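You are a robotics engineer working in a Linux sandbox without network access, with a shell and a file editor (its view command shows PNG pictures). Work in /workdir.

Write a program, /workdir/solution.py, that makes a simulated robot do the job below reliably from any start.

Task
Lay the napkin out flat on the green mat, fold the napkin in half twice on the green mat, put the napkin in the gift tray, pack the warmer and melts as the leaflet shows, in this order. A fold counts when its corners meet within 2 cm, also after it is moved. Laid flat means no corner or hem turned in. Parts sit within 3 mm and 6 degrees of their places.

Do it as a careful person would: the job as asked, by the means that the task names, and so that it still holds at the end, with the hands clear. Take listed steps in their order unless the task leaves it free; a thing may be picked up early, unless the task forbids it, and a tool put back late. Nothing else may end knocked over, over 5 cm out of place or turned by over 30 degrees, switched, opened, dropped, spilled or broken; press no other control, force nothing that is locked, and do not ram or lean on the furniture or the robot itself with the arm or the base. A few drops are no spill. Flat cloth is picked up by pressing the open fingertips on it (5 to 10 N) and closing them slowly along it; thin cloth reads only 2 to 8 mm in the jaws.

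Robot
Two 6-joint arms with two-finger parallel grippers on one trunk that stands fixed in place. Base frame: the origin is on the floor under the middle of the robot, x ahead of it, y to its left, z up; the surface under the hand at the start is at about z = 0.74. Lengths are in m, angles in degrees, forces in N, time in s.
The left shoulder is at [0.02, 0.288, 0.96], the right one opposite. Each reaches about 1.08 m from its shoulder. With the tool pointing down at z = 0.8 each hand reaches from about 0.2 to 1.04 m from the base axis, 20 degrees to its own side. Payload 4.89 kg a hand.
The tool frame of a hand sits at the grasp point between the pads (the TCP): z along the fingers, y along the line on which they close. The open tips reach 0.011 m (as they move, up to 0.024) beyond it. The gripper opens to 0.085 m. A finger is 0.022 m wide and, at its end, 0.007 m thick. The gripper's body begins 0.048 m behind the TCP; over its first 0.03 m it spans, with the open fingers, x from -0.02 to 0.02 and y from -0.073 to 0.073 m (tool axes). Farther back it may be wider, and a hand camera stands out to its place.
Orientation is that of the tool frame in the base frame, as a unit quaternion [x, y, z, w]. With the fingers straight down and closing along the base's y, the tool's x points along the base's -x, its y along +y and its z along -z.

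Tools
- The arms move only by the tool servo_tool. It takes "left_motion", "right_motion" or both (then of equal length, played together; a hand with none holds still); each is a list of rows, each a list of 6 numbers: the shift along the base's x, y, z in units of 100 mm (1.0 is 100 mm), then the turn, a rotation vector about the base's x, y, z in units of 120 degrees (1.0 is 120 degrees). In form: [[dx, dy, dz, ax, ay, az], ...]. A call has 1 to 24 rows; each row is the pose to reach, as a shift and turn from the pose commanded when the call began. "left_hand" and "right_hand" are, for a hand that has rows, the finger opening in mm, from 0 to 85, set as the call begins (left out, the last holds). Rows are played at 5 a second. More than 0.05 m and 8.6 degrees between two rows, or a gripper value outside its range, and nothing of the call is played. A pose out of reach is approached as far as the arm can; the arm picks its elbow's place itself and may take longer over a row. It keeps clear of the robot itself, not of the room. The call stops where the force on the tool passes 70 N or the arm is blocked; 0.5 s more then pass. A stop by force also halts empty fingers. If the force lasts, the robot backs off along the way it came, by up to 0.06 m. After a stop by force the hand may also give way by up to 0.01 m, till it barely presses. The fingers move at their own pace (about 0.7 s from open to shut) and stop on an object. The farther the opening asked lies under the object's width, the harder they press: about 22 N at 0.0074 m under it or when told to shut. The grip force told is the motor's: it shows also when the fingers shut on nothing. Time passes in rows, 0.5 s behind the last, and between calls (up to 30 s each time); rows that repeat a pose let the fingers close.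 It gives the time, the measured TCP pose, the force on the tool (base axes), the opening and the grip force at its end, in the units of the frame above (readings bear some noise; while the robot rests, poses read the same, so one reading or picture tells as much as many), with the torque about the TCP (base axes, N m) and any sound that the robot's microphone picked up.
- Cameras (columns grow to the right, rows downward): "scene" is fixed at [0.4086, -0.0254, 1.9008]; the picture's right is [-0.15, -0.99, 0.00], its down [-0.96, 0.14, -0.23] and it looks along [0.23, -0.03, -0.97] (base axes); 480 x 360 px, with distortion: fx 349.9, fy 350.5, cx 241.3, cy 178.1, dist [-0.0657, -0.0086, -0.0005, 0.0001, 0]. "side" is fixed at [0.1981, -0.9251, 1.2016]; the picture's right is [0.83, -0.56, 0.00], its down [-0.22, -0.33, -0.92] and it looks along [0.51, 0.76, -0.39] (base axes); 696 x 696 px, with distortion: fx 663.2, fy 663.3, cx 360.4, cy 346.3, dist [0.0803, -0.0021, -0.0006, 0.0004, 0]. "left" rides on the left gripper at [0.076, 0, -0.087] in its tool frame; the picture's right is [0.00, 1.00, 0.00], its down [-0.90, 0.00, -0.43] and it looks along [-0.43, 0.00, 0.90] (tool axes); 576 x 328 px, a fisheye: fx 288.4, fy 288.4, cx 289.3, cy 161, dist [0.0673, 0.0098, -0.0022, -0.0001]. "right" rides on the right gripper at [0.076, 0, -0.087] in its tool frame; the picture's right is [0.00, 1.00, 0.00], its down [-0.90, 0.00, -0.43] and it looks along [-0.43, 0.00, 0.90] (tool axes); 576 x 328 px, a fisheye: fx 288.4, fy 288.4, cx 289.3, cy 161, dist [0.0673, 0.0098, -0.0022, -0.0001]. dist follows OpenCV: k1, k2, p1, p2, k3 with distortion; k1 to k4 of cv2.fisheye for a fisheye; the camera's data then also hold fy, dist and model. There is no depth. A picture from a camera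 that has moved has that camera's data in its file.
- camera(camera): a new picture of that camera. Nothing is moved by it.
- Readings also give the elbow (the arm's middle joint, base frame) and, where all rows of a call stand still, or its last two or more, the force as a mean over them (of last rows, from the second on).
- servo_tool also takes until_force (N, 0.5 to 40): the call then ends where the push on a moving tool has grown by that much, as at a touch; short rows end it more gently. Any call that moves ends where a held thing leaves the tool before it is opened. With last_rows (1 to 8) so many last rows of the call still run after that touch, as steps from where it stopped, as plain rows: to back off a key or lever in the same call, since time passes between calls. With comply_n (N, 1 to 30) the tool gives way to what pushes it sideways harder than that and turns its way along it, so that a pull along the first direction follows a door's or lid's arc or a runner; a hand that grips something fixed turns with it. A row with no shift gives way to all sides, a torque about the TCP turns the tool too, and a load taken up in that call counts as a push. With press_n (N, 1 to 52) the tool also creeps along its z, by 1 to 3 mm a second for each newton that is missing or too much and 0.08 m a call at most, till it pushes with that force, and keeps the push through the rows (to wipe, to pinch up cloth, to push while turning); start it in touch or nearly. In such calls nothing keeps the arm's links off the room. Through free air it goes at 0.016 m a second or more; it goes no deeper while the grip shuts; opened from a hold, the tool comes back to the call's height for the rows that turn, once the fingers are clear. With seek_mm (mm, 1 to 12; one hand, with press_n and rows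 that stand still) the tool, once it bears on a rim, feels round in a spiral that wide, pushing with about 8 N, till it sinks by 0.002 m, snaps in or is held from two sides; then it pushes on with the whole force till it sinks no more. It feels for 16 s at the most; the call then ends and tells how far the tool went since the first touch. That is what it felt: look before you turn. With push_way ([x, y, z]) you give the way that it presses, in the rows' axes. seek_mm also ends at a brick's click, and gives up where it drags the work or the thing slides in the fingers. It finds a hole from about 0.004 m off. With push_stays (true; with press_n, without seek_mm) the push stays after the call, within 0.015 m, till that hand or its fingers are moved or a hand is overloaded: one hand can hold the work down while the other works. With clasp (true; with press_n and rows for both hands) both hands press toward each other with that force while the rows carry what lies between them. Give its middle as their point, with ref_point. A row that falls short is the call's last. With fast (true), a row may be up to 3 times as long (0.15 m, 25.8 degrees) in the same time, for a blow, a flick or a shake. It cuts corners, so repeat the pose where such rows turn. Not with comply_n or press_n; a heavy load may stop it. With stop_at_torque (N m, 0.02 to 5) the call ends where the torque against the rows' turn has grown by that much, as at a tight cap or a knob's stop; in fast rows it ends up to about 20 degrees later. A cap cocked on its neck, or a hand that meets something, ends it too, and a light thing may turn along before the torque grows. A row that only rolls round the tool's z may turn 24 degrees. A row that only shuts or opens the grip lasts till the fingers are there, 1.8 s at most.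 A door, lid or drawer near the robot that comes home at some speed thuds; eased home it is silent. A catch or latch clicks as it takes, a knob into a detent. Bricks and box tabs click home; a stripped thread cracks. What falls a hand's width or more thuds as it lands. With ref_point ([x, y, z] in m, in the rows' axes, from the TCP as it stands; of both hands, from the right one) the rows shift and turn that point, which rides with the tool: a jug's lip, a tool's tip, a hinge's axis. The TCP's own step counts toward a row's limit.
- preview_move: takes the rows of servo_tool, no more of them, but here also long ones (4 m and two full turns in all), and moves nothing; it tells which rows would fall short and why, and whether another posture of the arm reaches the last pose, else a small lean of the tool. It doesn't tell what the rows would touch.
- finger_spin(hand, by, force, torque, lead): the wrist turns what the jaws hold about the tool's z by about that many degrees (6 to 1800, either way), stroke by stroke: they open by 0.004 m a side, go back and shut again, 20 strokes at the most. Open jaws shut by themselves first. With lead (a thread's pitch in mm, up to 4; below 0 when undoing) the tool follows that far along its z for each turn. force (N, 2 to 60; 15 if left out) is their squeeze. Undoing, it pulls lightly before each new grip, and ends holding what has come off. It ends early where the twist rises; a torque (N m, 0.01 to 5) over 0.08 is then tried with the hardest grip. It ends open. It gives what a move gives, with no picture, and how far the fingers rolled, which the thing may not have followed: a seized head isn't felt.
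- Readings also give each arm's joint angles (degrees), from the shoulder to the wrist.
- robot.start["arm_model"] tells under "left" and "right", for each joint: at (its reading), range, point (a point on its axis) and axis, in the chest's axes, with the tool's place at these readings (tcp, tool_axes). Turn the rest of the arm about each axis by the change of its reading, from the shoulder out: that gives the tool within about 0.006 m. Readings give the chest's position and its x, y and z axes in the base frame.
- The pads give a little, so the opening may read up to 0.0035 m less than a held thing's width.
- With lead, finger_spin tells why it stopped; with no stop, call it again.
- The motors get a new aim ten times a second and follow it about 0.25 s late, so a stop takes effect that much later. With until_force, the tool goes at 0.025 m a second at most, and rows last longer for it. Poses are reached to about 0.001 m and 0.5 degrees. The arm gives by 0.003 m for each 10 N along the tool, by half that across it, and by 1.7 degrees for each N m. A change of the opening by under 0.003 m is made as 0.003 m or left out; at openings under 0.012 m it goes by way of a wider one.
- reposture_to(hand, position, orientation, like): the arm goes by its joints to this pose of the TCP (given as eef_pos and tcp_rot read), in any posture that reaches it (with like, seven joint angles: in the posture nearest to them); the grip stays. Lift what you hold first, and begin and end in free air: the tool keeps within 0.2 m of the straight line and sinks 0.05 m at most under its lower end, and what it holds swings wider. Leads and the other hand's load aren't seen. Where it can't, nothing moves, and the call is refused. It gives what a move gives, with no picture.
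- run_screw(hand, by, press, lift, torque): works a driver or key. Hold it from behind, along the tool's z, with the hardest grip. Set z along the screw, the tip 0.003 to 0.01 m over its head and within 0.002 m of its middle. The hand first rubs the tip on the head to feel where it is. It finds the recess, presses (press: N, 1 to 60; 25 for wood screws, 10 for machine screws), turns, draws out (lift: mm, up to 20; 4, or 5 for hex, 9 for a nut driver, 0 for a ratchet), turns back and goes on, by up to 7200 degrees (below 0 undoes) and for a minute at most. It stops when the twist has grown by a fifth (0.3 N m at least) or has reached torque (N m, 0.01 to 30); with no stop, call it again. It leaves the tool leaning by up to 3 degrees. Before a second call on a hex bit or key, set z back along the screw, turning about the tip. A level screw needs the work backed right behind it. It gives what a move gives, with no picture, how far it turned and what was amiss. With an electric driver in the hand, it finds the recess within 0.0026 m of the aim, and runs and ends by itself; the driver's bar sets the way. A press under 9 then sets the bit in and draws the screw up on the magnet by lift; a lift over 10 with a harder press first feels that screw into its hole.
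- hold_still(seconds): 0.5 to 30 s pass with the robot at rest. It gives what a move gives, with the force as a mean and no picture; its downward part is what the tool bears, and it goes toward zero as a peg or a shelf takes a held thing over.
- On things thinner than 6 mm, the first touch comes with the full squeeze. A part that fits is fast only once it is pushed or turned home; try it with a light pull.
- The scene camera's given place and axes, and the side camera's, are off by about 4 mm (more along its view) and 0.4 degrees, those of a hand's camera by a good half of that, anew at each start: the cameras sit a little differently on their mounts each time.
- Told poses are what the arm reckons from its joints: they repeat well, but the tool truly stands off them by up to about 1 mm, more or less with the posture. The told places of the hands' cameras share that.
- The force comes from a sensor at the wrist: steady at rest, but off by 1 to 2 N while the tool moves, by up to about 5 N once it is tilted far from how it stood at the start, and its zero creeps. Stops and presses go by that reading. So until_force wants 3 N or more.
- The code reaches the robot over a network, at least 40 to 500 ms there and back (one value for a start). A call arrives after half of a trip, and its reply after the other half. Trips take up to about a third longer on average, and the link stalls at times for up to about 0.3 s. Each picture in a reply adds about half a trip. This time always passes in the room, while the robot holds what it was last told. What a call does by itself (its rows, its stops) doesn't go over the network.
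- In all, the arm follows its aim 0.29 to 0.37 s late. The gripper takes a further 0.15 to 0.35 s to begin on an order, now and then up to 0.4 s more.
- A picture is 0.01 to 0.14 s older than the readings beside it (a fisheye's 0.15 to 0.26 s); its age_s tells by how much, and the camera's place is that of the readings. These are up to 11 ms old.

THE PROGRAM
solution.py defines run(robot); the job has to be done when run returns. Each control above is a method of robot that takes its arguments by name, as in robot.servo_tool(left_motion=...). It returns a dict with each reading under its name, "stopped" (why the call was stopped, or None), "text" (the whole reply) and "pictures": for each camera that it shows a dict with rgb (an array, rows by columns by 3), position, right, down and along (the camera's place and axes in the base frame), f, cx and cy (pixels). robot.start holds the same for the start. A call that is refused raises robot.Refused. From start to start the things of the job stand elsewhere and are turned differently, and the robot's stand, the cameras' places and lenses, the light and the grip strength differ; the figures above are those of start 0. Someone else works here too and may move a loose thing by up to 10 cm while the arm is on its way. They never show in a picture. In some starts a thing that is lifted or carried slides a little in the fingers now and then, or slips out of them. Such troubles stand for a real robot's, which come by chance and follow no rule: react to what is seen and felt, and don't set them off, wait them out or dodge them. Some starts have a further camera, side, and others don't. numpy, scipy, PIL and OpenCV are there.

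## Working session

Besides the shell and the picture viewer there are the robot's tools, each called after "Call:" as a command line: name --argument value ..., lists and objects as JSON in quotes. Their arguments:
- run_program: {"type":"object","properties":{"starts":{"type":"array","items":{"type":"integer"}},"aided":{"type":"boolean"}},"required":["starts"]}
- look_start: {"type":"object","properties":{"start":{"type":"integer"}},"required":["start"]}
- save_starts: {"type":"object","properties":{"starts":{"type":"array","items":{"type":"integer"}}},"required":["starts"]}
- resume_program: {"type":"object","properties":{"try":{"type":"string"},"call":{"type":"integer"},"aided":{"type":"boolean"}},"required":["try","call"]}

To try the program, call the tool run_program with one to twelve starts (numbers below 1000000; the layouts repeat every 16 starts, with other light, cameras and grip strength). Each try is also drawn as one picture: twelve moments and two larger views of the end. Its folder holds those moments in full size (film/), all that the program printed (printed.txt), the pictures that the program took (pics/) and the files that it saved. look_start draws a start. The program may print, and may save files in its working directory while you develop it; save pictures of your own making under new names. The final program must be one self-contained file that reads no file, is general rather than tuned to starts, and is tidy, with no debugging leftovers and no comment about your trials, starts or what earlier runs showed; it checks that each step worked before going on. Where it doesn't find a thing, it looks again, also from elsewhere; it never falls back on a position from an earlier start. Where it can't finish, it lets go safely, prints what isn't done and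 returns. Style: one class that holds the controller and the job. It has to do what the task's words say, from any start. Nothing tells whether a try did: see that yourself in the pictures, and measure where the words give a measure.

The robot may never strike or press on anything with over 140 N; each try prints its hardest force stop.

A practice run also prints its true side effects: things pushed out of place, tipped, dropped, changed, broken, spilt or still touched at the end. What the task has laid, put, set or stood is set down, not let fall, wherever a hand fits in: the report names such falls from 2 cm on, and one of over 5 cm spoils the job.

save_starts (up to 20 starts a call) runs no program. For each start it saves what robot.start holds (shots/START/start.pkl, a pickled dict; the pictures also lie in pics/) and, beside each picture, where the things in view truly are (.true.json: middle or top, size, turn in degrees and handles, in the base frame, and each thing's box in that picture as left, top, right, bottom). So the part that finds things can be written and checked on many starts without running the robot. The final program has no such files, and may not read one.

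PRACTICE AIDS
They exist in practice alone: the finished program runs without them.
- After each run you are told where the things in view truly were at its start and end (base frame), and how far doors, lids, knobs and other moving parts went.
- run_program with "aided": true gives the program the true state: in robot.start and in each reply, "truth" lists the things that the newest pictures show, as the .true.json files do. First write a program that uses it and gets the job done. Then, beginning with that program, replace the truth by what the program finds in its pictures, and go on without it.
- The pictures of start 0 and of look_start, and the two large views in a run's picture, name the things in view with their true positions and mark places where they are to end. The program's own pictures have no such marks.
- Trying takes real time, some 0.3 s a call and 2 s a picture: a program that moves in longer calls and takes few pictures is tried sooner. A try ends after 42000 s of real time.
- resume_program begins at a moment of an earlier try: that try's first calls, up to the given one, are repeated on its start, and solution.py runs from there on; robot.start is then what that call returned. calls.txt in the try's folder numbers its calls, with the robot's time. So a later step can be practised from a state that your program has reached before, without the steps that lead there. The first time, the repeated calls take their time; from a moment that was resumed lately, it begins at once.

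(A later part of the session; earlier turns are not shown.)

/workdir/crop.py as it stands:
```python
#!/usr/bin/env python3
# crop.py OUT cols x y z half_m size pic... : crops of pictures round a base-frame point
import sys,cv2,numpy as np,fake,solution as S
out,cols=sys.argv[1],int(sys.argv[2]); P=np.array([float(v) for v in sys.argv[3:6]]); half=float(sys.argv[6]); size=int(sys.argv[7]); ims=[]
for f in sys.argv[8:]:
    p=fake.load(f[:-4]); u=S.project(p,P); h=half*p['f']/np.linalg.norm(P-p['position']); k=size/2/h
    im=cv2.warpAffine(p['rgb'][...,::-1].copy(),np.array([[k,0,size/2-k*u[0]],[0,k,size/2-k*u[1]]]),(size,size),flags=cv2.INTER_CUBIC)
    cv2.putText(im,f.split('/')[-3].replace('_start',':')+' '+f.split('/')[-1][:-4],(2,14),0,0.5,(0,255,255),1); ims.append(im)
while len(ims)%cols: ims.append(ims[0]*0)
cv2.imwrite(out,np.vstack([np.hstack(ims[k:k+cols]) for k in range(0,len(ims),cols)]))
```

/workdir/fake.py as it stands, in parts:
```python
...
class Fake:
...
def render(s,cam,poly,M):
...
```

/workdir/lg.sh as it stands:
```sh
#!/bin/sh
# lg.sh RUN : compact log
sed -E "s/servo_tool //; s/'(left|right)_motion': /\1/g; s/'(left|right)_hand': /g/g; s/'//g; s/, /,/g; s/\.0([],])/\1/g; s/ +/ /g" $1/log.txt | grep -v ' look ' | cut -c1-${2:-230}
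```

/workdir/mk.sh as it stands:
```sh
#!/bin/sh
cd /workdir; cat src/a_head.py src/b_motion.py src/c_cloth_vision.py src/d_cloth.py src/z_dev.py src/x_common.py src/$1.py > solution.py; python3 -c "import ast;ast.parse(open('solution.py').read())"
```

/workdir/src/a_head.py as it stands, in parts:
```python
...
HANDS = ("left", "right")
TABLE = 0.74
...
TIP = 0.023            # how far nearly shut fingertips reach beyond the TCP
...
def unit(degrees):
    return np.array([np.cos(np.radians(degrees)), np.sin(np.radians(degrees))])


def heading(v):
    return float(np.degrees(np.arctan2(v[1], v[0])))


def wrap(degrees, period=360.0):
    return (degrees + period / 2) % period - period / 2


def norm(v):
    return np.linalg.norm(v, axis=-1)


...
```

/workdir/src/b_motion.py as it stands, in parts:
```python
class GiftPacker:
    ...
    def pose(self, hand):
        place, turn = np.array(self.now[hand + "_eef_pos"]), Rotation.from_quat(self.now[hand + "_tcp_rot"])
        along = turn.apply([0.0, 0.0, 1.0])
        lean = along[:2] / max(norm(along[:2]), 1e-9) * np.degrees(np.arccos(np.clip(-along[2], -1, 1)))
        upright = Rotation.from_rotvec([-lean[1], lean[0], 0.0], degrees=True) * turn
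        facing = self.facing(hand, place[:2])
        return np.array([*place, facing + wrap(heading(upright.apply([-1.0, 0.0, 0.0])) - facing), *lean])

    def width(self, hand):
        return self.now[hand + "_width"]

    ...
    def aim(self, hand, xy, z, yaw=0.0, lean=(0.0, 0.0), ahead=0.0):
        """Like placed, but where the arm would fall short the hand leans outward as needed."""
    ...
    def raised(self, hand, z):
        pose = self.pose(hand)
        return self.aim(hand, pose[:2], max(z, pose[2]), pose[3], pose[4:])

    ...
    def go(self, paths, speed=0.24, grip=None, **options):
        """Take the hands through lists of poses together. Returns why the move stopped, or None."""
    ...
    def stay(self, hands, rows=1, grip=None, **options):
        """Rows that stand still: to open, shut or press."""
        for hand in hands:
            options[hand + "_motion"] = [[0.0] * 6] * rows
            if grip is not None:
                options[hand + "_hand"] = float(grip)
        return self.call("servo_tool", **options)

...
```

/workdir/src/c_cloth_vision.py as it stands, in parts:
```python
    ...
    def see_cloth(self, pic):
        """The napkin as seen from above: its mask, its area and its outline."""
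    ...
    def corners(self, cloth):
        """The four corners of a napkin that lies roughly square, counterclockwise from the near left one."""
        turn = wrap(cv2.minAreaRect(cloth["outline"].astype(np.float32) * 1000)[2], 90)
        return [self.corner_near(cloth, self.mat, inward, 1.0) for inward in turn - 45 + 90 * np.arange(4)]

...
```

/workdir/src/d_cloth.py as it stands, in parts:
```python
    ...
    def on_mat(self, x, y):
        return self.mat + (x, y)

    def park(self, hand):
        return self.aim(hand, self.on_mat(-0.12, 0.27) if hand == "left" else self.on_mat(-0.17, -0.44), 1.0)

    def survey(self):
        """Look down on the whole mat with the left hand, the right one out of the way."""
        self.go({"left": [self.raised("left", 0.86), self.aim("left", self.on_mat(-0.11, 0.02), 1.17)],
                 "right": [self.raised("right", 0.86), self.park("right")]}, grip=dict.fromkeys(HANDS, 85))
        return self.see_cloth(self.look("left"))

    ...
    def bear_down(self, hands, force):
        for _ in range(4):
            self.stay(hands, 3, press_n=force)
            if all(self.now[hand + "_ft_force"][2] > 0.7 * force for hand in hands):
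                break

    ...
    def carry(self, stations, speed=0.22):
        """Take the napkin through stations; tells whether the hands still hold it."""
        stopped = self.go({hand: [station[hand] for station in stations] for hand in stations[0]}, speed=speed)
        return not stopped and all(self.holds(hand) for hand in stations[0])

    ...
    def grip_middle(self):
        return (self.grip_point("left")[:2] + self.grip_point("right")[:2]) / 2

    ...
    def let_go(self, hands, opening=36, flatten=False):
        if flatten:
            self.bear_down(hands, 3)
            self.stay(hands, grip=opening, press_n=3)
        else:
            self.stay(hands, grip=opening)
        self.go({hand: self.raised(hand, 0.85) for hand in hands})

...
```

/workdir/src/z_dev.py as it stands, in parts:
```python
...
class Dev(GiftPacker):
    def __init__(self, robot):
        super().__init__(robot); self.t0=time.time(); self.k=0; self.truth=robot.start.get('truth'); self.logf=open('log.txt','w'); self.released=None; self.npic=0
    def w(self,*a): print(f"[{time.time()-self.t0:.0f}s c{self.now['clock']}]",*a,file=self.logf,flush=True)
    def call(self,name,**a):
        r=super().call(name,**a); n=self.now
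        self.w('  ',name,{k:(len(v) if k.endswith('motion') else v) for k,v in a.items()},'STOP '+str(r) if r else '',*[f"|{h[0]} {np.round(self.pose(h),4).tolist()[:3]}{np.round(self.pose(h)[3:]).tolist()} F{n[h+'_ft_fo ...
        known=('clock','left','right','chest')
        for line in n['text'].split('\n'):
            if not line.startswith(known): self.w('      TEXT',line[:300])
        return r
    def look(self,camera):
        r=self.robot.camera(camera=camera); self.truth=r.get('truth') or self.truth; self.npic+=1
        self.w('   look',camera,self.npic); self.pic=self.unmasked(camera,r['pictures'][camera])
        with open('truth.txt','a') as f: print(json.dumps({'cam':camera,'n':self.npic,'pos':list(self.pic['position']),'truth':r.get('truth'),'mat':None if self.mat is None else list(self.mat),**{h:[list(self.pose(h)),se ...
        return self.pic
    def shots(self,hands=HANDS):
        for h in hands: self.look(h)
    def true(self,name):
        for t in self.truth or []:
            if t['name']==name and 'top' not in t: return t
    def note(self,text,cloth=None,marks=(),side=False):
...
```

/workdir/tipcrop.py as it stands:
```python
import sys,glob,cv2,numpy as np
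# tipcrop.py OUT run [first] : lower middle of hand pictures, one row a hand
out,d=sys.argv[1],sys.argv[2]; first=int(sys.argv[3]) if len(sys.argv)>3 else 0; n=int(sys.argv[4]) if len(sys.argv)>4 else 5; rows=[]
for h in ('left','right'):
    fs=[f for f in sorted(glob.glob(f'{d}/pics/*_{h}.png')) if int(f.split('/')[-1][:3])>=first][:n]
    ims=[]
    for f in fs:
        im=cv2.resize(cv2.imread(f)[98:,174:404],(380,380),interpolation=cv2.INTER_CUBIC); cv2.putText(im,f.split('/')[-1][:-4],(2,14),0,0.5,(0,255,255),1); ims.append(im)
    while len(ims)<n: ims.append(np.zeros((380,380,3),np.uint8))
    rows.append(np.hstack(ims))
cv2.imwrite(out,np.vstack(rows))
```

View /workdir/v/a.png

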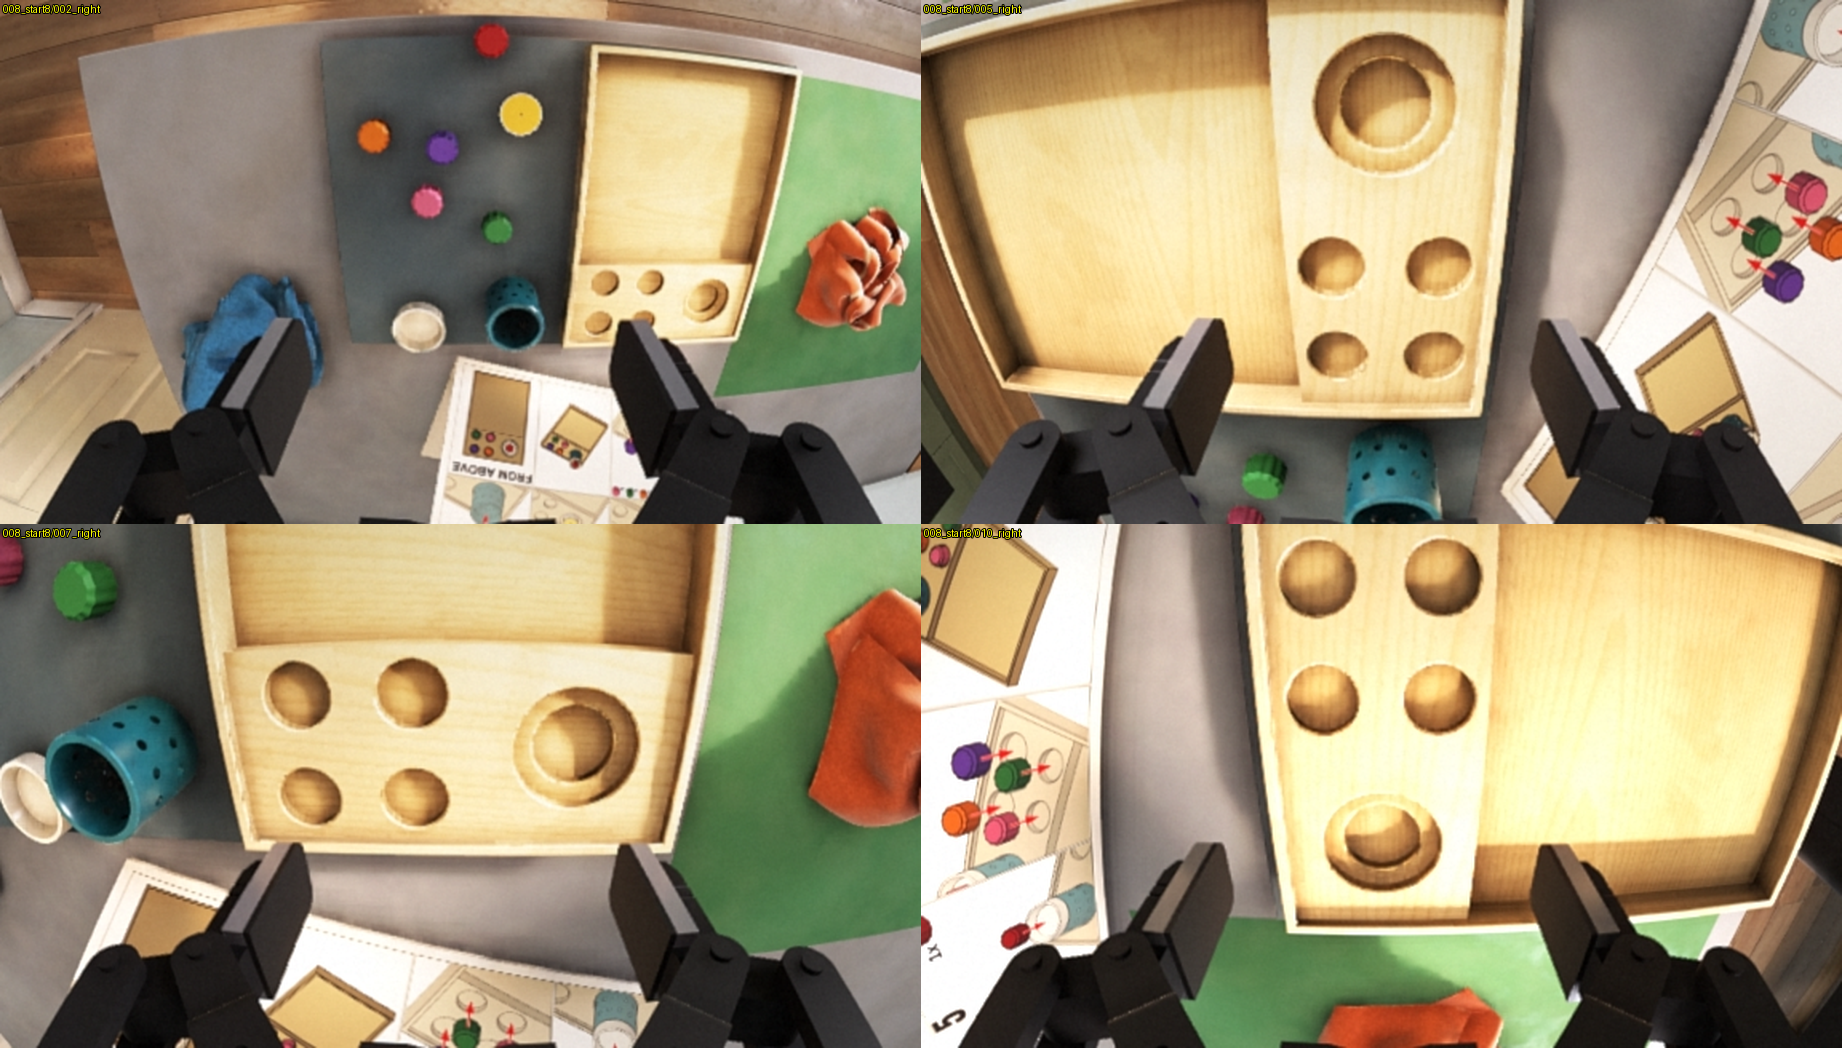

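```bash
cd /workdir; cat > src/x_common.py <<'E'

def reach(w): return 0.0245-0.057*(0.9954-np.sqrt(1-(w/114-0.096)**2))
def tn(c,text,cam='scene'):
    c.look(cam); c.note(text)
def tc(c): return np.array(c.true('napkin')['own_corners'])[:,:2]
def touch_edge(c):
    h='left'; y=c.mat[1]+0.2; x=c.mat[0]
    c.go({h:[c.aim(h,np.array([x-0.31,y]),0.85,0),c.aim(h,np.array([x-0.295,y]),TABLE-0.012,0,ahead=TIP)]},grip={h:0})
    p=c.pose(h); c.go({h:p+(0.08,0,0,0,0,0)},0.05,until_force=4)
    e=c.pose(h)[0]+0.011; c.w('edge',e-x)
    c.go({h:[c.pose(h)-(0.02,0,0,0,0,0),c.pose(h)+(-0.02,0,0.1,0,0,0)]})
    return e
def pair(c,mid,up,line,span,pitch,lean=(0,0),ahead=TIP,yaws=None):
    """hands on a line that runs from the left hand to the right one"""
    out={}
    for h,s,way in (('left',-1,line),('right',1,line+180)):
        now=c.pose(h)[3] if yaws is None else yaws[h]
        out[h]=c.aim(h,mid+s*span/2*unit(line),TABLE+up+0.011*abs(np.sin(np.radians(pitch))),now+wrap(way-now,180),pitch*unit(way)+lean,ahead)
    return out
def scoop(c,a,b,inward,deep,gap,tilt,pitch,yaws,force=4):
    """a, b: points of the fold for left and right; inward: way into the cloth"""
    line=heading(b-a); span=norm(b-a); w=(deep+gap)*1000; u=unit(inward); mid=(a+b)/2+(deep-gap)/2*u
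    c.go({h:[c.raised(h,0.84),p] for h,p in pair(c,mid,0.05,line,span,pitch,tilt*u,yaws=yaws).items()},grip=dict.fromkeys(HANDS,w))
    c.go(pair(c,mid,0.008,line,span,pitch,tilt*u),0.15); c.bear_down(HANDS,force); c.shots()
    row=[[*(u*(w/2000-0.002)*10).tolist(),0,0,0,0]]
    c.call('servo_tool',left_motion=row,right_motion=row,left_hand=0.0,right_hand=0.0,press_n=force); c.shots(); c.note('scooped')
E
cat > src/run5.py <<'E'

def run(robot):
    c=Dev(robot)
    c.mat=np.array([0.648,0.148])
    cloth=c.see_cloth(c.look('left')); c.note('fold1',cloth); K=np.array([k['tip'] for k in c.corners(cloth)])
    edge=touch_edge(c)
    u=unit(heading(K[1]-K[2]))
    scoop(c,K[2]+0.022*u,K[1]-0.022*u,heading(u)-90,0.022,0.008,3,0,{'left':0,'right':0})
    start,span,line=c.grip_middle(),c.span(),heading(u)
    goal=np.array([edge-0.027+0.022+span/2,c.mat[1]-0.095])
    at=lambda o,al,up,ln=180: pair(c,o+(0,-al),up,ln,span,0)
    c.carry([at(start,-0.02,0.06,line),at(start,-0.08,0.19),at(goal,-0.23,0.19)],0.15); c.note('hang',side=True)
    c.carry([at(goal,-0.22,0.16),at(goal,-0.14,0.135),at(goal,-0.09,0.1),at(goal,0,0.011)],0.14)
    c.stay(HANDS,grip=24); c.carry([at(goal,0.04,0.009),at(goal,0.045,0.09)],0.12)
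    cloth=c.survey(); c.note('overhang',cloth); K=np.array([k['tip'] for k in c.corners(cloth)]); T=tc(c)
    A=T[T[:,0]<c.mat[0]].mean(0); B=T[T[:,0]>c.mat[0]].mean(0)
    yl,yr=A[1]-0.018,K[1][1]+0.018; span=yl-yr; F=np.array([edge-0.001,(yl+yr)/2]); lean=np.array([30.0,0]); Y={'left':-90,'right':90}
    c.go({h:[c.raised(h,0.86),p] for h,p in pair(c,F-(0.015,0),0.07,-90,span,8,lean,yaws=Y).items()},grip=dict.fromkeys(HANDS,70)); c.shots(); c.note('over',side=True)
    c.go({h:[p,q] for (h,p),q in zip(pair(c,F-(0.02,0),-0.006,-90,span,8,lean,reach(70)).items(),pair(c,F,-0.008,-90,span,8,lean,reach(70)).values())},0.1); c.shots()
    c.go(pair(c,F,0.0,-90,span,8,lean,reach(44)),grip=dict.fromkeys(HANDS,44)); c.shots()
    c.go(pair(c,F,0.004,-90,span,8,lean)); c.stay(HANDS,grip=0); c.shots(); c.note('grasped',side=True)
    held=F[0]-A[0]; G=F+(B-A)-(2*held,0); c.w('held',held)
    at=lambda share,up,ln: pair(c,F+share*(G-F),up,-90,span,8,(ln,0))
    c.carry([at(0.04,0.03,25),at(0.25,0.08,15),at(0.5,0.1,0)],0.12); c.shots(); c.note('apex')
    c.carry([at(0.75,0.075,-10),at(0.93,0.035,-20),at(1,0.014,-20)],0.12); c.shots(); c.note('down')
    c.stay(HANDS,grip=16); c.carry([at(1.1,0.014,-10),at(1.16,0.014,0),at(1.18,0.08,0)],0.08); c.shots(); c.note('released')
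    cloth=c.survey(); c.note('fold2',cloth); K=np.array([k['tip'] for k in c.corners(cloth)])
    u=unit(heading(K[1]-K[0]))
    scoop(c,K[0]+0.018*u,K[1]-0.018*u,heading(u)+90,0.025,0.008,5,8,Y)
    start,span,line=c.grip_middle(),c.span(),heading(u); bay=c.on_mat(-0.113,-0.357)
    at=lambda o,al,up,ln=-90: pair(c,o-(al,0),up,ln,span,8)
    c.carry([at(start,-0.03,0.08,line),at(start,-0.08,0.22),at(bay,-0.15,0.22)],0.16); c.note('hang',side=True)
    c.carry([at(bay,-0.14,0.175),at(bay,-0.05,0.14),at(bay,0.02,0.075),at(bay,0.06,0.034)],0.12)
    c.let_go(HANDS,24)
    c.go({'left':c.park('left'),'right':c.aim('right',c.on_mat(-0.14,-0.355),0.98)},grip={'right':85}); c.look('right'); c.note('end')
E
./mk.sh run5; cat t1.py
```

```text
import os,sys; sys.path.insert(0,'/workdir'); os.makedirs('/tmp/t',exist_ok=True); os.chdir('/tmp/t')
import numpy as np,cv2,solution as S,fake,geo,json
rect=lambda x0,x1,y0,y1:[(x0,y1),(x0,y0),(x1,y0),(x1,y1)]
for i in (1,12):
    M=np.array(geo.truth(i)['green mat_top']['top'][:2]); st={}
    r=fake.Fake(i,lambda s,cam: fake.render(s,cam,st['poly'](c) if callable(st['poly']) else st['poly'],M))
    c=S.Dev(r); c.mat=M
    st['poly']=rect(-.19,.143,-.146,.186)
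    cloth=c.survey()
    print('fold',c.fold(cloth,False),c.now['clock'])
    st['poly']=rect(-.19,.143,-.09,.075)
    cloth=c.survey(); print('fold2',c.fold(cloth,True),c.now['clock'])
    st['poly']=rect(-.135,.03,-.112,.053)
    cloth=c.survey(); print('stow',c.stow(cloth),c.now['clock'])
    st['poly']=rect(-.19,.143,-.146,.186); cloth=c.spread(); print('spread',cloth is not None)
    for first in range(4):
        print(first,c.pinch(c.hem_targets(c.corners(cloth),first),.027,90*(first%2)),[np.round(c.pose(h),2).tolist() for h in S.HANDS],c.lay(180*(first in (1,2)),.29),[np.round(c.pose(h),2).tolist() for h in S.HANDS]); c.survey()
    def poly(c):
        if c.now['clock']-t0<40: return [(-.17,-.08),(-.05,-.12),(.23,.12),(-.12,.04)]
        return [(-.17,.07),(.1,-.14),(.11,.24)]
    st['poly']=poly; t0=c.now['clock']
    cloth=c.survey(); print('open',c.open_up(cloth,[]),c.now['clock']-t0); c.abandon()
    st['poly']=[(-.19,.186),(-.19,-.146),(.143,-.146),(.1,.1)]; c.now['clock']=250; print(c.spread())
```

```bash
cd /workdir; cat > t4.py <<'E'
import os,sys; sys.path.insert(0,'/workdir'); os.makedirs('/tmp/t',exist_ok=True); os.chdir('/tmp/t')
import numpy as np,solution as S,fake
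rect=lambda x0,x1,y0,y1:[(x0,y1),(x0,y0),(x1,y0),(x1,y1)]
M=np.array([.648,.148]); poly=rect(-.19,.143,-.11,.055)
r=fake.Fake(8,lambda s,cam: fake.render(s,cam,poly,M))
S.Dev.true=lambda s,n:{'own_corners':[[.46,.2,.74],[.79,.2,.74],[.79,.2,.74],[.46,.2,.74]],'lies_open':.5,'top_z':.75}
S.run(r); print('ok')
E
python t4.py
```

```text
ok
```

Call:
resume_program --try "011_start8" --call 55 --aided true

```text
start 8: the program ran to its end; ended at 205 s after 64 calls; force stops 0; side effects: none; picture: runs/015_start8/film.png
truly, at the start (base frame, m): napkin middle [0.666, 0.094, 0.764], its own corners [[0.575, 0.089, 0.742], [0.624, -0.003, 0.741], [0.619, 0.026, 0.744], [0.714, 0.221, 0.754]], 21% lying open; green mat top [0.648, 0.148, 0.74], turned -90.0 degrees; gift tray top [0.535, -0.207, 0.758], turned -90.0 degrees; beeswax tealight middle [0.488, -0.377, 0.764], turned -90.0 degrees; melt warmer middle [0.691, -0.377, 0.781], turned -73.0 degrees; warmer dish middle [0.72, -0.478, 0.762], turned 21.0 degrees; pink wax melt middle [0.574, -0.464, 0.762], turned 95.0 degrees; green wax melt middle [0.602, -0.396, 0.762], turned -163.0 degrees; orange wax melt middle [0.509, -0.512, 0.762], turned -90.0 degrees; purple wax melt middle [0.521, -0.449, 0.762], turned 180.0 degrees; red wax melt middle [0.423, -0.405, 0.762], turned 90.0 degrees; gift tray middle [0.582, -0.207, 0.765], turned -90.0 degrees; gift board middle [0.586, -0.322, 0.746], turned -90.0 degrees; gift leaflet middle [0.929, -0.262, 0.873], turned -107.0 degrees
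truly, at the end (base frame, m): napkin middle [0.572, -0.213, 0.773], its own corners [[0.651, -0.264, 0.778], [0.62, -0.115, 0.759], [0.607, -0.11, 0.759], [0.514, -0.129, 0.758]], 31% lying open; green mat top [0.648, 0.148, 0.74], turned -90.0 degrees; gift tray top [0.535, -0.207, 0.758], turned -90.0 degrees; beeswax tealight middle [0.488, -0.377, 0.764], turned -90.0 degrees; melt warmer middle [0.691, -0.377, 0.781], turned -73.0 degrees; warmer dish middle [0.72, -0.478, 0.762], turned 21.0 degrees; pink wax melt middle [0.574, -0.464, 0.762], turned 95.0 degrees; green wax melt middle [0.602, -0.396, 0.762], turned -163.0 degrees; orange wax melt middle [0.509, -0.512, 0.762], turned -90.0 degrees; purple wax melt middle [0.521, -0.449, 0.762], turned 180.0 degrees; red wax melt middle [0.423, -0.405, 0.762], turned 90.0 degrees; gift tray middle [0.582, -0.207, 0.765], turned -90.0 degrees; gift board middle [0.586, -0.322, 0.746], turned -90.0 degrees; gift leaflet middle [0.929, -0.262, 0.873], turned -107.0 degrees
```

```bash
cd /workdir; ./lg.sh runs/015_start8 | sed 's/^\[[0-9]*s //' | grep -E ' N[0-9]|edge|held|STOP|g0' | cut -c1-190; ls runs/015_start8/pics | grep png | tr '\n' ' '
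```

```text
c112.4] N1 fold1 area 0.0576 TRUE open 0.5 top 0.753 [[-188,52,4],[144,52,1],[142,59,1],[-188,56,5]]
c116.1] {left12,g0.0} |l [0.352,0.3478,0.7511][0,-0,0] F[-0.4,0.4,0] w0.0 g24.4
c118.7] {until_force: 4,left10} STOP stopped in row 6 (left hand): the force on the tool changed by as much as was asked; the commanded pose now lies on the rows line,as far along as the too
c118.7] edge -0.2501
c123.7] {left12,g30,right12,g30.0} |l [0.7748,0.0455,0.8125][1,-0,3] F[-0.4,0.2,0.4] w0.03 g0.1 |r [0.4815,0.0411,0.8127][1,-0,3] F[-0.3,0,-0.3] w0.03 g0.0
c125] {left2,right2} |l [0.7756,0.0461,0.7721][1,0,3] F[0,-0.1,-0.3] w0.03 g0.0 |r [0.4823,0.0403,0.7718][1,-0,3] F[-0.4,0.1,-0.4] w0.03 g0.0
c126.5] {press_n: 4,left3,right3} |l [0.7757,0.0459,0.7671][1,0,3] F[-0.6,-0.4,0.4] w0.03 g0.2 |r [0.4821,0.0404,0.7663][1,-0,3] F[-0.5,0.5,-0.3] w0.03 g0.1
c128] {press_n: 4,left3,right3} |l [0.776,0.0466,0.7644][1,0,3] F[-1.4,-0.3,3.9] w0.03 g0.1 |r [0.4821,0.0405,0.7642][1,-0,3] F[-1.4,-0.7,4.7] w0.03 g0.7
c130.5] {left1,right1,g0,g0,press_n: 4} |l [0.7759,0.0593,0.7649][1,0,3] F[-0.7,-1.5,6.7] w0.0019 g33.9 |r [0.4826,0.0536,0.765][1,-0,3] F[-0.7,-1.5,5.7] w0.0019 g33.9
c130.5] N2 scooped TRUE open 0.49 top 0.756 [[-189,53,4],[144,55,1],[142,62,1],[-190,56,5]]
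c134.8] N3 hang TRUE open 0.07 top 0.94 [[-278,134,34],[53,129,33],[56,138,33],[-276,136,34]]
c140.2] {left1,g24,right1,g24.0} |l [0.6871,0.0526,0.774][-0,-0,-0] F[-0.3,-0.1,0.2] w0.0239 g0.0 |r [0.3921,0.0529,0.7744][-0,0,-0] F[-0.2,0,0.2] w0.0236 g0.0
c142.5] {left7,right7} |l [0.686,0.0081,0.8529][0,-0,-0] F[0.1,-0.6,-0.6] w0.0239 g0.1 |r [0.3933,0.0078,0.8528][0,-0,0] F[-0.7,-0.3,-0.4] w0.0239 g0.0
c145.4] {left10,g85,right10,g85.0} |l [0.5375,0.168,1.1698][0,0,-0] F[0,-1.2,0.4] w0.0851 g0.2 |r [0.4784,-0.2919,1.0003][-0,0,-0] F[-0.8,-0.1,0.1] w0.0847 g0.1
c145.4] N4 overhang area 0.0465 TRUE open 0.5 top 0.753 [[-265,48,-24],[52,55,1],[55,58,1],[-274,57,-13]]
c149.2] {left13,g70,right13,g70.0} |l [0.3711,0.1858,0.8312][-90,30,-8] F[1.1,0.1,1.2] w0.0703 g0.1 |r [0.3701,0.0522,0.8313][90,30,8] F[-0.3,0.4,0.3] w0.0699 g0.1
c149.2] N5 over TRUE open 0.5 top 0.753 [[-265,48,-24],[52,55,1],[55,58,1],[-274,57,-13]]
c152.6] {left7,right7} |l [0.3883,0.1847,0.7482][-90,30,-8] F[0.2,0.9,1.8] w0.0703 g0.0 |r [0.3884,0.0534,0.7476][90,30,8] F[-0.5,0.4,-0.1] w0.0699 g0.1
c155] {left1,g44,right1,g44.0} |l [0.3864,0.185,0.7598][-90,30,-8] F[0.4,0.4,1.5] w0.0445 g0.0 |r [0.3865,0.0524,0.7603][90,30,8] F[-0.9,0.3,-0.3] w0.0441 g0.1
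c156.8] {left1,right1} |l [0.3848,0.1864,0.7654][-90,30,-8] F[0.9,0.3,1.4] w0.0445 g0.1 |r [0.3853,0.0527,0.7655][90,30,8] F[-0.5,0.3,0.1] w0.0441 g0.0
c159.4] {left1,g0,right1,g0.0} |l [0.3848,0.1864,0.7653][-90,30,-8] F[0.9,0.1,1.1] w0.0 g19.8 |r [0.3853,0.0528,0.7655][90,30,8] F[-0.4,0.1,0] w0.0 g26.6
c159.4] N6 grasped TRUE open 0.49 top 0.754 [[-258,49,-26],[52,55,1],[55,58,1],[-251,54,3]]
c159.4] held 0.018400000000000027
c163.3] N7 apex TRUE open 0.5 top 0.754 [[-263,48,-25],[52,55,1],[55,58,1],[-273,55,-3]]
c166.7] N8 down TRUE open 0.5 top 0.754 [[-263,48,-25],[52,55,1],[55,58,1],[-273,55,-3]]
c168.9] {left1,g16,right1,g16.0} |l [0.691,0.1893,0.777][-90,-20,-8] F[-1,-1.5,-0.1] w0.016 g0.0 |r [0.691,0.0563,0.7767][90,-20,8] F[0,-0.2,-0.4] w0.016 g0.1
c171.4] {left8,right8} |l [0.7345,0.1902,0.8439][-90,0,-8] F[-0.7,-0.5,-0.3] w0.016 g0.1 |r [0.7348,0.0572,0.845][90,0,8] F[-0.5,0.3,-0.9] w0.016 g0.0
c171.4] N9 released TRUE open 0.5 top 0.754 [[-263,48,-25],[52,55,1],[55,58,1],[-273,55,-3]]
c175.6] {left13,g85,right13,g85.0} |l [0.538,0.1682,1.1706][0,0,-0] F[-0.9,-0.6,-1.1] w0.0851 g0.1 |r [0.478,-0.2917,0.9999][-0,-0,-0] F[-0.9,0,-0.3] w0.0851 g0.1
c175.6] N10 fold2 area 0.0463 TRUE open 0.5 top 0.754 [[-263,48,-25],[52,55,1],[55,58,1],[-273,55,-3]]
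c179.6] {left13,g33,right13,g33.0} |l [0.4434,0.1919,0.8136][-90,5,-8] F[0.4,-0.2,0.3] w0.0327 g0.1 |r [0.4424,0.0539,0.8143][90,5,8] F[-0.5,-0.1,-0.5] w0.0327 g0.1
c180.8] {left2,right2} |l [0.4444,0.1925,0.7727][-90,5,-8] F[0.1,-0.5,0.7] w0.0327 g0.0 |r [0.4429,0.053,0.7722][90,5,8] F[-0.9,0.1,-0.8] w0.0327 g0.1
c182.3] {press_n: 4,left3,right3} |l [0.4444,0.1923,0.7705][-90,5,-8] F[0.3,0.1,1.2] w0.0327 g0.1 |r [0.4432,0.0538,0.7677][90,5,8] F[-0.7,-0.3,-0.3] w0.0327 g0.0
c183.8] {press_n: 4,left3,right3} |l [0.4444,0.1924,0.7686][-90,5,-8] F[0.8,-0.1,0.4] w0.0327 g0.1 |r [0.4434,0.0538,0.7672][90,5,8] F[-1,-1,4.9] w0.0327 g1.1
c185.3] {press_n: 4,left3,right3} |l [0.445,0.1915,0.7673][-90,5,-8] F[-0.4,0.1,8.1] w0.0327 g1.1 |r [0.4434,0.0538,0.7672][90,5,8] F[-1,-0.9,4] w0.0327 g0.2
c188.3] {left1,right1,g0,g0,press_n: 4} |l [0.4592,0.191,0.7673][-90,5,-8] F[0.2,-0.5,3.1] w0.0019 g34.1 |r [0.4577,0.0544,0.767][90,5,8] F[0.4,0.5,4] w0.0034 g3.5
c188.3] N11 scooped TRUE open 0.47 top 0.758 [[-254,52,2],[54,46,1],[53,58,1],[-242,53,18]]
c193.9] N12 hang TRUE open 0.19 top 0.97 [[44,-414,42],[-7,-258,35],[-28,-265,29],[18,-276,160]]
c199.7] {left1,g24,right1,g24.0} |l [0.4753,-0.1411,0.798][-90,0,-8] F[0.2,-0.4,0.5] w0.0239 g0.0 |r [0.4756,-0.2771,0.7983][90,-0,8] F[-0.2,0,-0.3] w0.0236 g0.0
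c201] {left2,right2} |l [0.4752,-0.1411,0.8502][-90,0,-8] F[-0.2,-1,-0.5] w0.0239 g0.0 |r [0.4754,-0.2771,0.8505][90,0,8] F[-0.6,-0.2,-0.6] w0.0236 g0.0
c204.7] {left14,right14,g85.0} |l [0.528,0.4184,1.0003][-0,-0,-0] F[0.5,0.2,0.1] w0.0239 g0.0 |r [0.5085,-0.2073,0.9801][0,0,-0] F[-0.8,0.1,-0.5] w0.0847 g0.1
c204.7] N13 end TRUE open 0.31 top 0.805 [[3,-412,38],[-28,-263,19],[-41,-258,19],[-134,-277,18]]
075_left.png 085_left.png 086_right.png 089_left.png 090_right.png 092_side.png 098_left.png 101_left.png 102_right.png 103_side.png 105_left.png 106_right.png 108_left.png 109_right.png 113_left.png 114_right.png 115_side.png 117_left.png 118_right.png 120_left.png 121_right.png 125_left.png 126_right.png 128_left.png 135_left.png 136_right.png 138_left.png 139_right.png 142_side.png 148_right.png 
```

```bash
cd /workdir; P=runs/015_start8/pics; python - <<'E'
import cv2,numpy as np
P='runs/015_start8/pics/'
rows=[]
for fs in (['101_left','105_left','108_left','113_left'],['102_right','106_right','109_right','114_right']):
    rows.append(np.hstack([cv2.resize(cv2.imread(P+f+'.png')[60:,139:439],(470,420),interpolation=cv2.INTER_CUBIC) for f in fs]))
cv2.imwrite('v/a.png',np.vstack(rows))
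E
python crop.py v/b.png 2 0.39 0.12 0.75 0.12 600 $P/103_side.png $P/115_side.png
```

```text
(no output)
```

View /workdir/v/a.png

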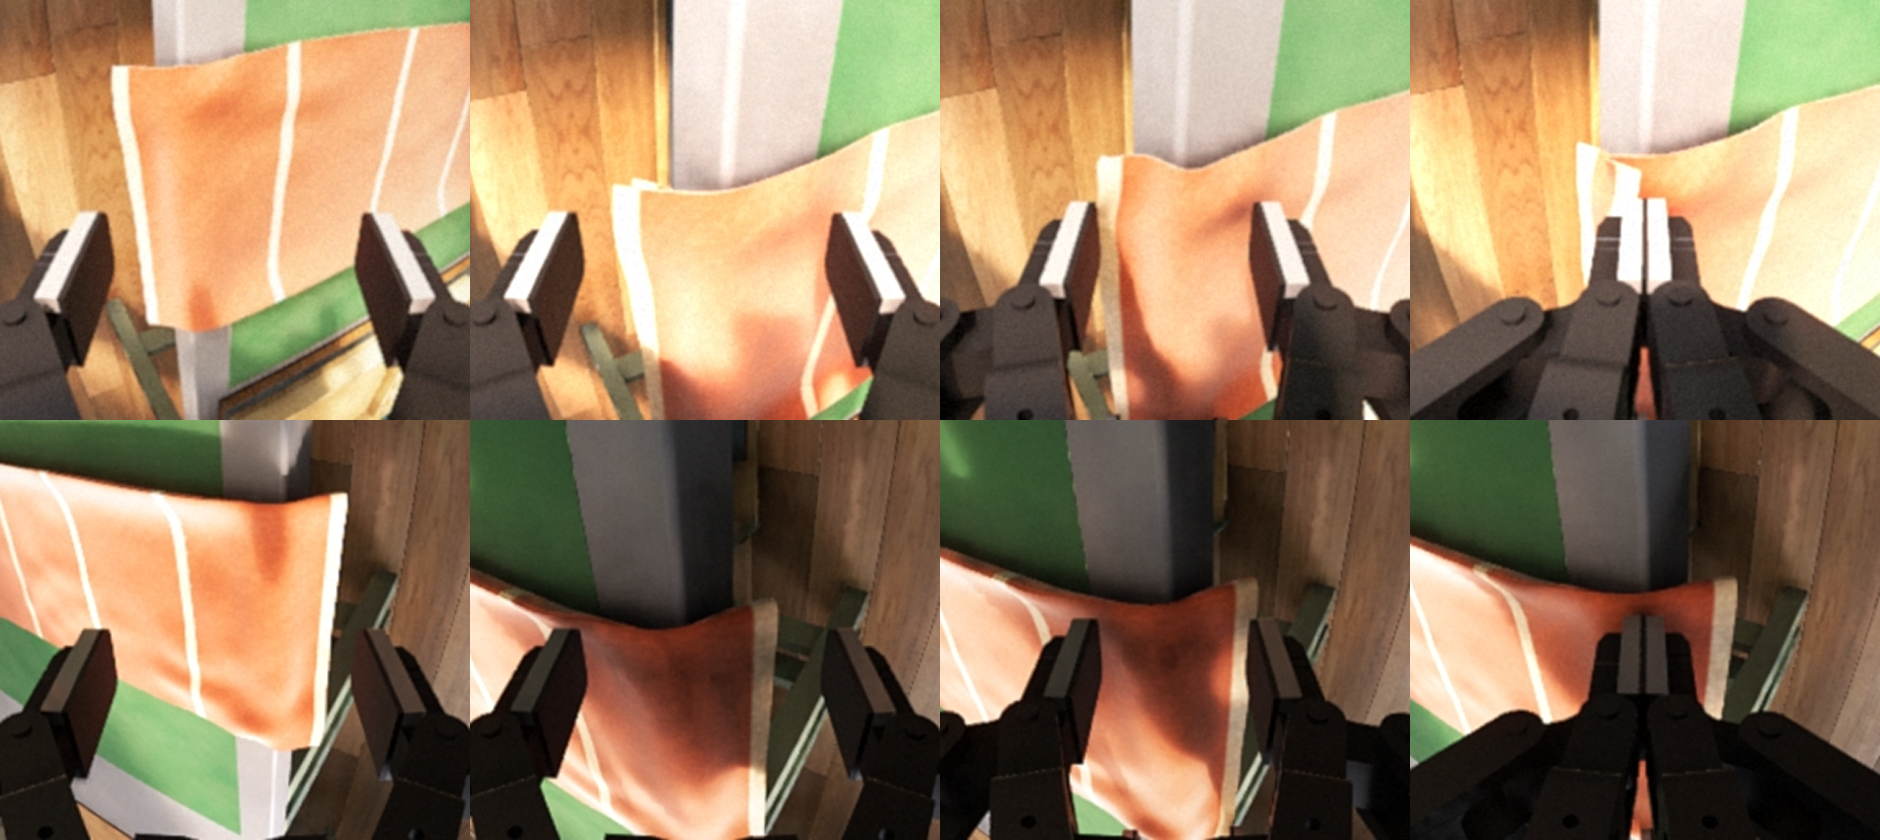

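```bash
cd /workdir
cat > src/x_common.py <<'E'

def reach(w): return 0.0245-0.057*(0.9954-np.sqrt(1-(w/114-0.096)**2))
def tn(c,text,cam='scene'):
    c.look(cam); c.note(text)
def tc(c): return np.array(c.true('napkin')['own_corners'])[:,:2]
def pair(c,mid,up,line,span,pitch,lean=(0,0),ahead=TIP,yaws=None):
    """hands on a line that runs from the left hand to the right one"""
    out={}
    for h,s,way,p in (('left',-1,line,pitch[0]),('right',1,line+180,pitch[1])):
        now=c.pose(h)[3] if yaws is None else yaws[h]
        out[h]=c.aim(h,mid+s*span/2*unit(line),TABLE+up+0.011*abs(np.sin(np.radians(p))),now+wrap(way-now,180),p*unit(way)+lean,ahead)
    return out
def shift(c,v,dz=0.0,**k):
    row=[[*(v*10).tolist(),dz*10,0,0,0]]
    return c.call('servo_tool',left_motion=row,right_motion=row,**k)
def scoop(c,a,b,inward,deep,gap,tilt,pitch,yaws,force=4,steps=1):
    """a, b: points of the fold for left and right; inward: way into the cloth"""
    line=heading(b-a); span=norm(b-a); w=(deep+gap)*1000; u=unit(inward); mid=(a+b)/2+(deep-gap)/2*u
    c.go({h:[c.raised(h,0.84),p] for h,p in pair(c,mid,0.05,line,span,pitch,tilt*u,yaws=yaws).items()},grip=dict.fromkeys(HANDS,w))
    c.go(pair(c,mid,0.005,line,span,pitch,tilt*u),0.15); c.bear_down(HANDS,force); c.shots()
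    if steps>1:
        shift(c,u*(w-16)/2000,left_hand=16.0,right_hand=16.0,press_n=force); w=16; c.shots()
    shift(c,u*(w/2000-0.002),left_hand=0.0,right_hand=0.0,press_n=force); c.shots(); c.note('scooped')
E
cat > src/run5.py <<'E'

def run(robot):
    c=Dev(robot)
    c.mat=np.array([0.648,0.148]); Y={'left':-90,'right':90}; P=(0,18); DEEP=0.028
    cloth=c.see_cloth(c.look('left')); c.note('fold1',cloth); K=np.array([k['tip'] for k in c.corners(cloth)])
    u=unit(heading(K[1]-K[0]))
    scoop(c,K[0]+0.016*u,K[1]-0.018*u,heading(u)+90,DEEP,0.008,4,P,Y,5)
    F,span,line=c.grip_middle(),c.span(),heading(u); G=F+(K[3]-K[0])-2*DEEP*unit(line+90)
    at=lambda share,up,ln=0.0: pair(c,F+share*(G-F),up,line,span,P,(ln,0))
    c.carry([at(0.04,0.03),at(0.25,0.08),at(0.5,0.1)],0.12); c.shots(); c.note('apex')
    if min(c.width(h) for h in HANDS)<0.0005: return
    c.carry([at(0.75,0.075,-10),at(0.93,0.035,-20),at(1,0.012,-20)],0.12); c.shots(); c.note('down')
    c.stay(HANDS,grip=16); c.carry([at(1.08,0.011,-10),at(1.17,0.01,0),at(1.19,0.04,0)],0.08); c.shots(); c.note('released')
    w=12; s=G+(DEEP-0.05+w/2000,0)
    c.go({h:[p,q] for (h,p),q in zip(pair(c,s,0.04,line,span,P).items(),pair(c,s,0.007,line,span,P).values())},0.15,grip=dict.fromkeys(HANDS,w)); c.bear_down(HANDS,4)
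    for n in (26,40,54):
        shift(c,np.array([(n-w)/2000,0]),reach(n)-reach(w),left_hand=float(n),right_hand=float(n),press_n=4); w=n
    c.shots(); c.note('wiped')
    cloth=c.survey(); c.note('fold2',cloth); K=np.array([k['tip'] for k in c.corners(cloth)])
    u=unit(heading(K[1]-K[0]))
    scoop(c,K[0]+0.018*u,K[1]-0.018*u,heading(u)+90,0.028,0.008,5,P,Y)
    start,span,line=c.grip_middle(),c.span(),heading(u); bay=c.on_mat(-0.113,-0.357)
    at=lambda o,al,up,ln=-90: pair(c,o-(al,0),up,ln,span,P)
    c.carry([at(start,-0.03,0.08,line),at(start,-0.08,0.22),at(bay,-0.15,0.22)],0.16); c.note('hang',side=True)
    c.carry([at(bay,-0.14,0.175),at(bay,-0.05,0.14),at(bay,0.02,0.075),at(bay,0.06,0.034)],0.12)
    c.let_go(HANDS,24)
    c.go({'left':c.park('left'),'right':c.aim('right',c.on_mat(-0.14,-0.355),0.98)},grip={'right':85}); c.look('right'); c.note('end')
E
./mk.sh run5; python t4.py
```

```text
ok
```

Call:
resume_program --try "011_start8" --call 55 --aided true

```text
start 8: the program ran to its end; ended at 177 s after 46 calls; force stops 0; side effects: none; picture: runs/016_start8/film.png
truly, at the start (base frame, m): napkin middle [0.666, 0.094, 0.764], its own corners [[0.575, 0.089, 0.742], [0.624, -0.003, 0.741], [0.619, 0.026, 0.744], [0.714, 0.221, 0.754]], 21% lying open; green mat top [0.648, 0.148, 0.74], turned -90.0 degrees; gift tray top [0.535, -0.207, 0.758], turned -90.0 degrees; beeswax tealight middle [0.488, -0.377, 0.764], turned -90.0 degrees; melt warmer middle [0.691, -0.377, 0.781], turned -73.0 degrees; warmer dish middle [0.72, -0.478, 0.762], turned 21.0 degrees; pink wax melt middle [0.574, -0.464, 0.762], turned 95.0 degrees; green wax melt middle [0.602, -0.396, 0.762], turned -163.0 degrees; orange wax melt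 middle [0.509, -0.512, 0.762], turned -90.0 degrees; purple wax melt middle [0.521, -0.449, 0.762], turned 180.0 degrees; red wax melt middle [0.423, -0.405, 0.762], turned 90.0 degrees; gift tray middle [0.582, -0.207, 0.765], turned -90.0 degrees; gift board middle [0.586, -0.322, 0.746], turned -90.0 degrees; gift leaflet middle [0.929, -0.262, 0.873], turned -107.0 degrees
truly, at the end (base frame, m): napkin middle [0.535, -0.209, 0.762], its own corners [[0.602, -0.131, 0.765], [0.636, -0.149, 0.759], [0.628, -0.135, 0.759], [0.612, -0.137, 0.77]], 26% lying open; green mat top [0.648, 0.148, 0.74], turned -90.0 degrees; gift tray top [0.535, -0.207, 0.758], turned -90.0 degrees; beeswax tealight middle [0.488, -0.377, 0.764], turned -90.0 degrees; melt warmer middle [0.691, -0.377, 0.781], turned -73.0 degrees; warmer dish middle [0.72, -0.478, 0.762], turned 21.0 degrees; pink wax melt middle [0.574, -0.464, 0.762], turned 95.0 degrees; green wax melt middle [0.602, -0.396, 0.762], turned -163.0 degrees; orange wax melt middle [0.509, -0.512, 0.762], turned -90.0 degrees; purple wax melt middle [0.521, -0.449, 0.762], turned 180.0 degrees; red wax melt middle [0.423, -0.405, 0.762], turned 90.0 degrees; gift tray middle [0.582, -0.207, 0.765], turned -90.0 degrees; gift board middle [0.586, -0.322, 0.746], turned -90.0 degrees; gift leaflet middle [0.929, -0.262, 0.873], turned -107.0 degrees
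```

```bash
cd /workdir; ./lg.sh runs/016_start8 | sed 's/^\[[0-9]*s //' | grep -E ' N[0-9]|edge|held|STOP|g0,|g0.0\}' | cut -c1-190; ls runs/016_start8/pics | grep png | tr '\n' ' '; python tipcrop.py v/a.png runs/016_start8 76 6
```

```text
c112.4] N1 fold1 area 0.0576 TRUE open 0.5 top 0.753 [[-188,52,4],[144,52,1],[142,59,1],[-188,56,5]]
c123.3] {left1,right1,g0,g0,press_n: 5} |l [0.4821,0.1838,0.7654][-89,4,-0] F[-2.8,-0.3,13.9] w0.0023 g33.9 |r [0.4846,0.0463,0.7663][91,3,18] F[-2.5,-0.4,5.4] w0.0015 g33.8
c123.3] N2 scooped TRUE open 0.47 top 0.76 [[-165,49,9],[144,52,1],[142,59,1],[-165,50,7]]
c126.7] N3 apex TRUE open 0.33 top 0.853 [[-29,51,104],[144,52,1],[142,59,1],[-30,52,102]]
c130.1] N4 down TRUE open 0.26 top 0.766 [[110,53,18],[148,51,1],[146,59,1],[109,53,17]]
c134.4] N5 released TRUE open 0.27 top 0.759 [[126,50,4],[149,51,1],[147,58,1],[133,52,15]]
c145.3] N6 wiped TRUE open 0.27 top 0.756 [[131,58,7],[157,54,0],[156,61,3],[151,56,4]]
c149.9] N7 fold2 area 0.0292 TRUE open 0.27 top 0.756 [[132,58,5],[157,54,1],[155,61,1],[146,56,12]]
c160.9] {left1,right1,g0,g0,press_n: 4} |l [0.6569,0.1816,0.7661][-86,5,-0] F[-1.1,-1.3,4.7] w0.011 g33.9 |r [0.6668,0.0482,0.7672][94,4,18] F[-1.3,1.5,4] w0.0065 g33.7
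c160.9] N8 scooped TRUE open 0.24 top 0.764 [[136,56,4],[160,51,1],[158,58,1],[149,53,12]]
c166.3] N9 hang TRUE open 0.06 top 0.978 [[51,-281,94],[32,-306,53],[40,-287,62],[53,-288,80]]
c176.9] N10 end TRUE open 0.26 top 0.777 [[-46,-279,25],[-12,-297,19],[-20,-283,19],[-36,-285,30]]
075_left.png 081_left.png 082_right.png 085_left.png 086_right.png 088_left.png 089_right.png 092_left.png 093_right.png 096_left.png 097_right.png 106_left.png 107_right.png 109_left.png 115_left.png 116_right.png 118_left.png 119_right.png 122_side.png 128_right.png 
```

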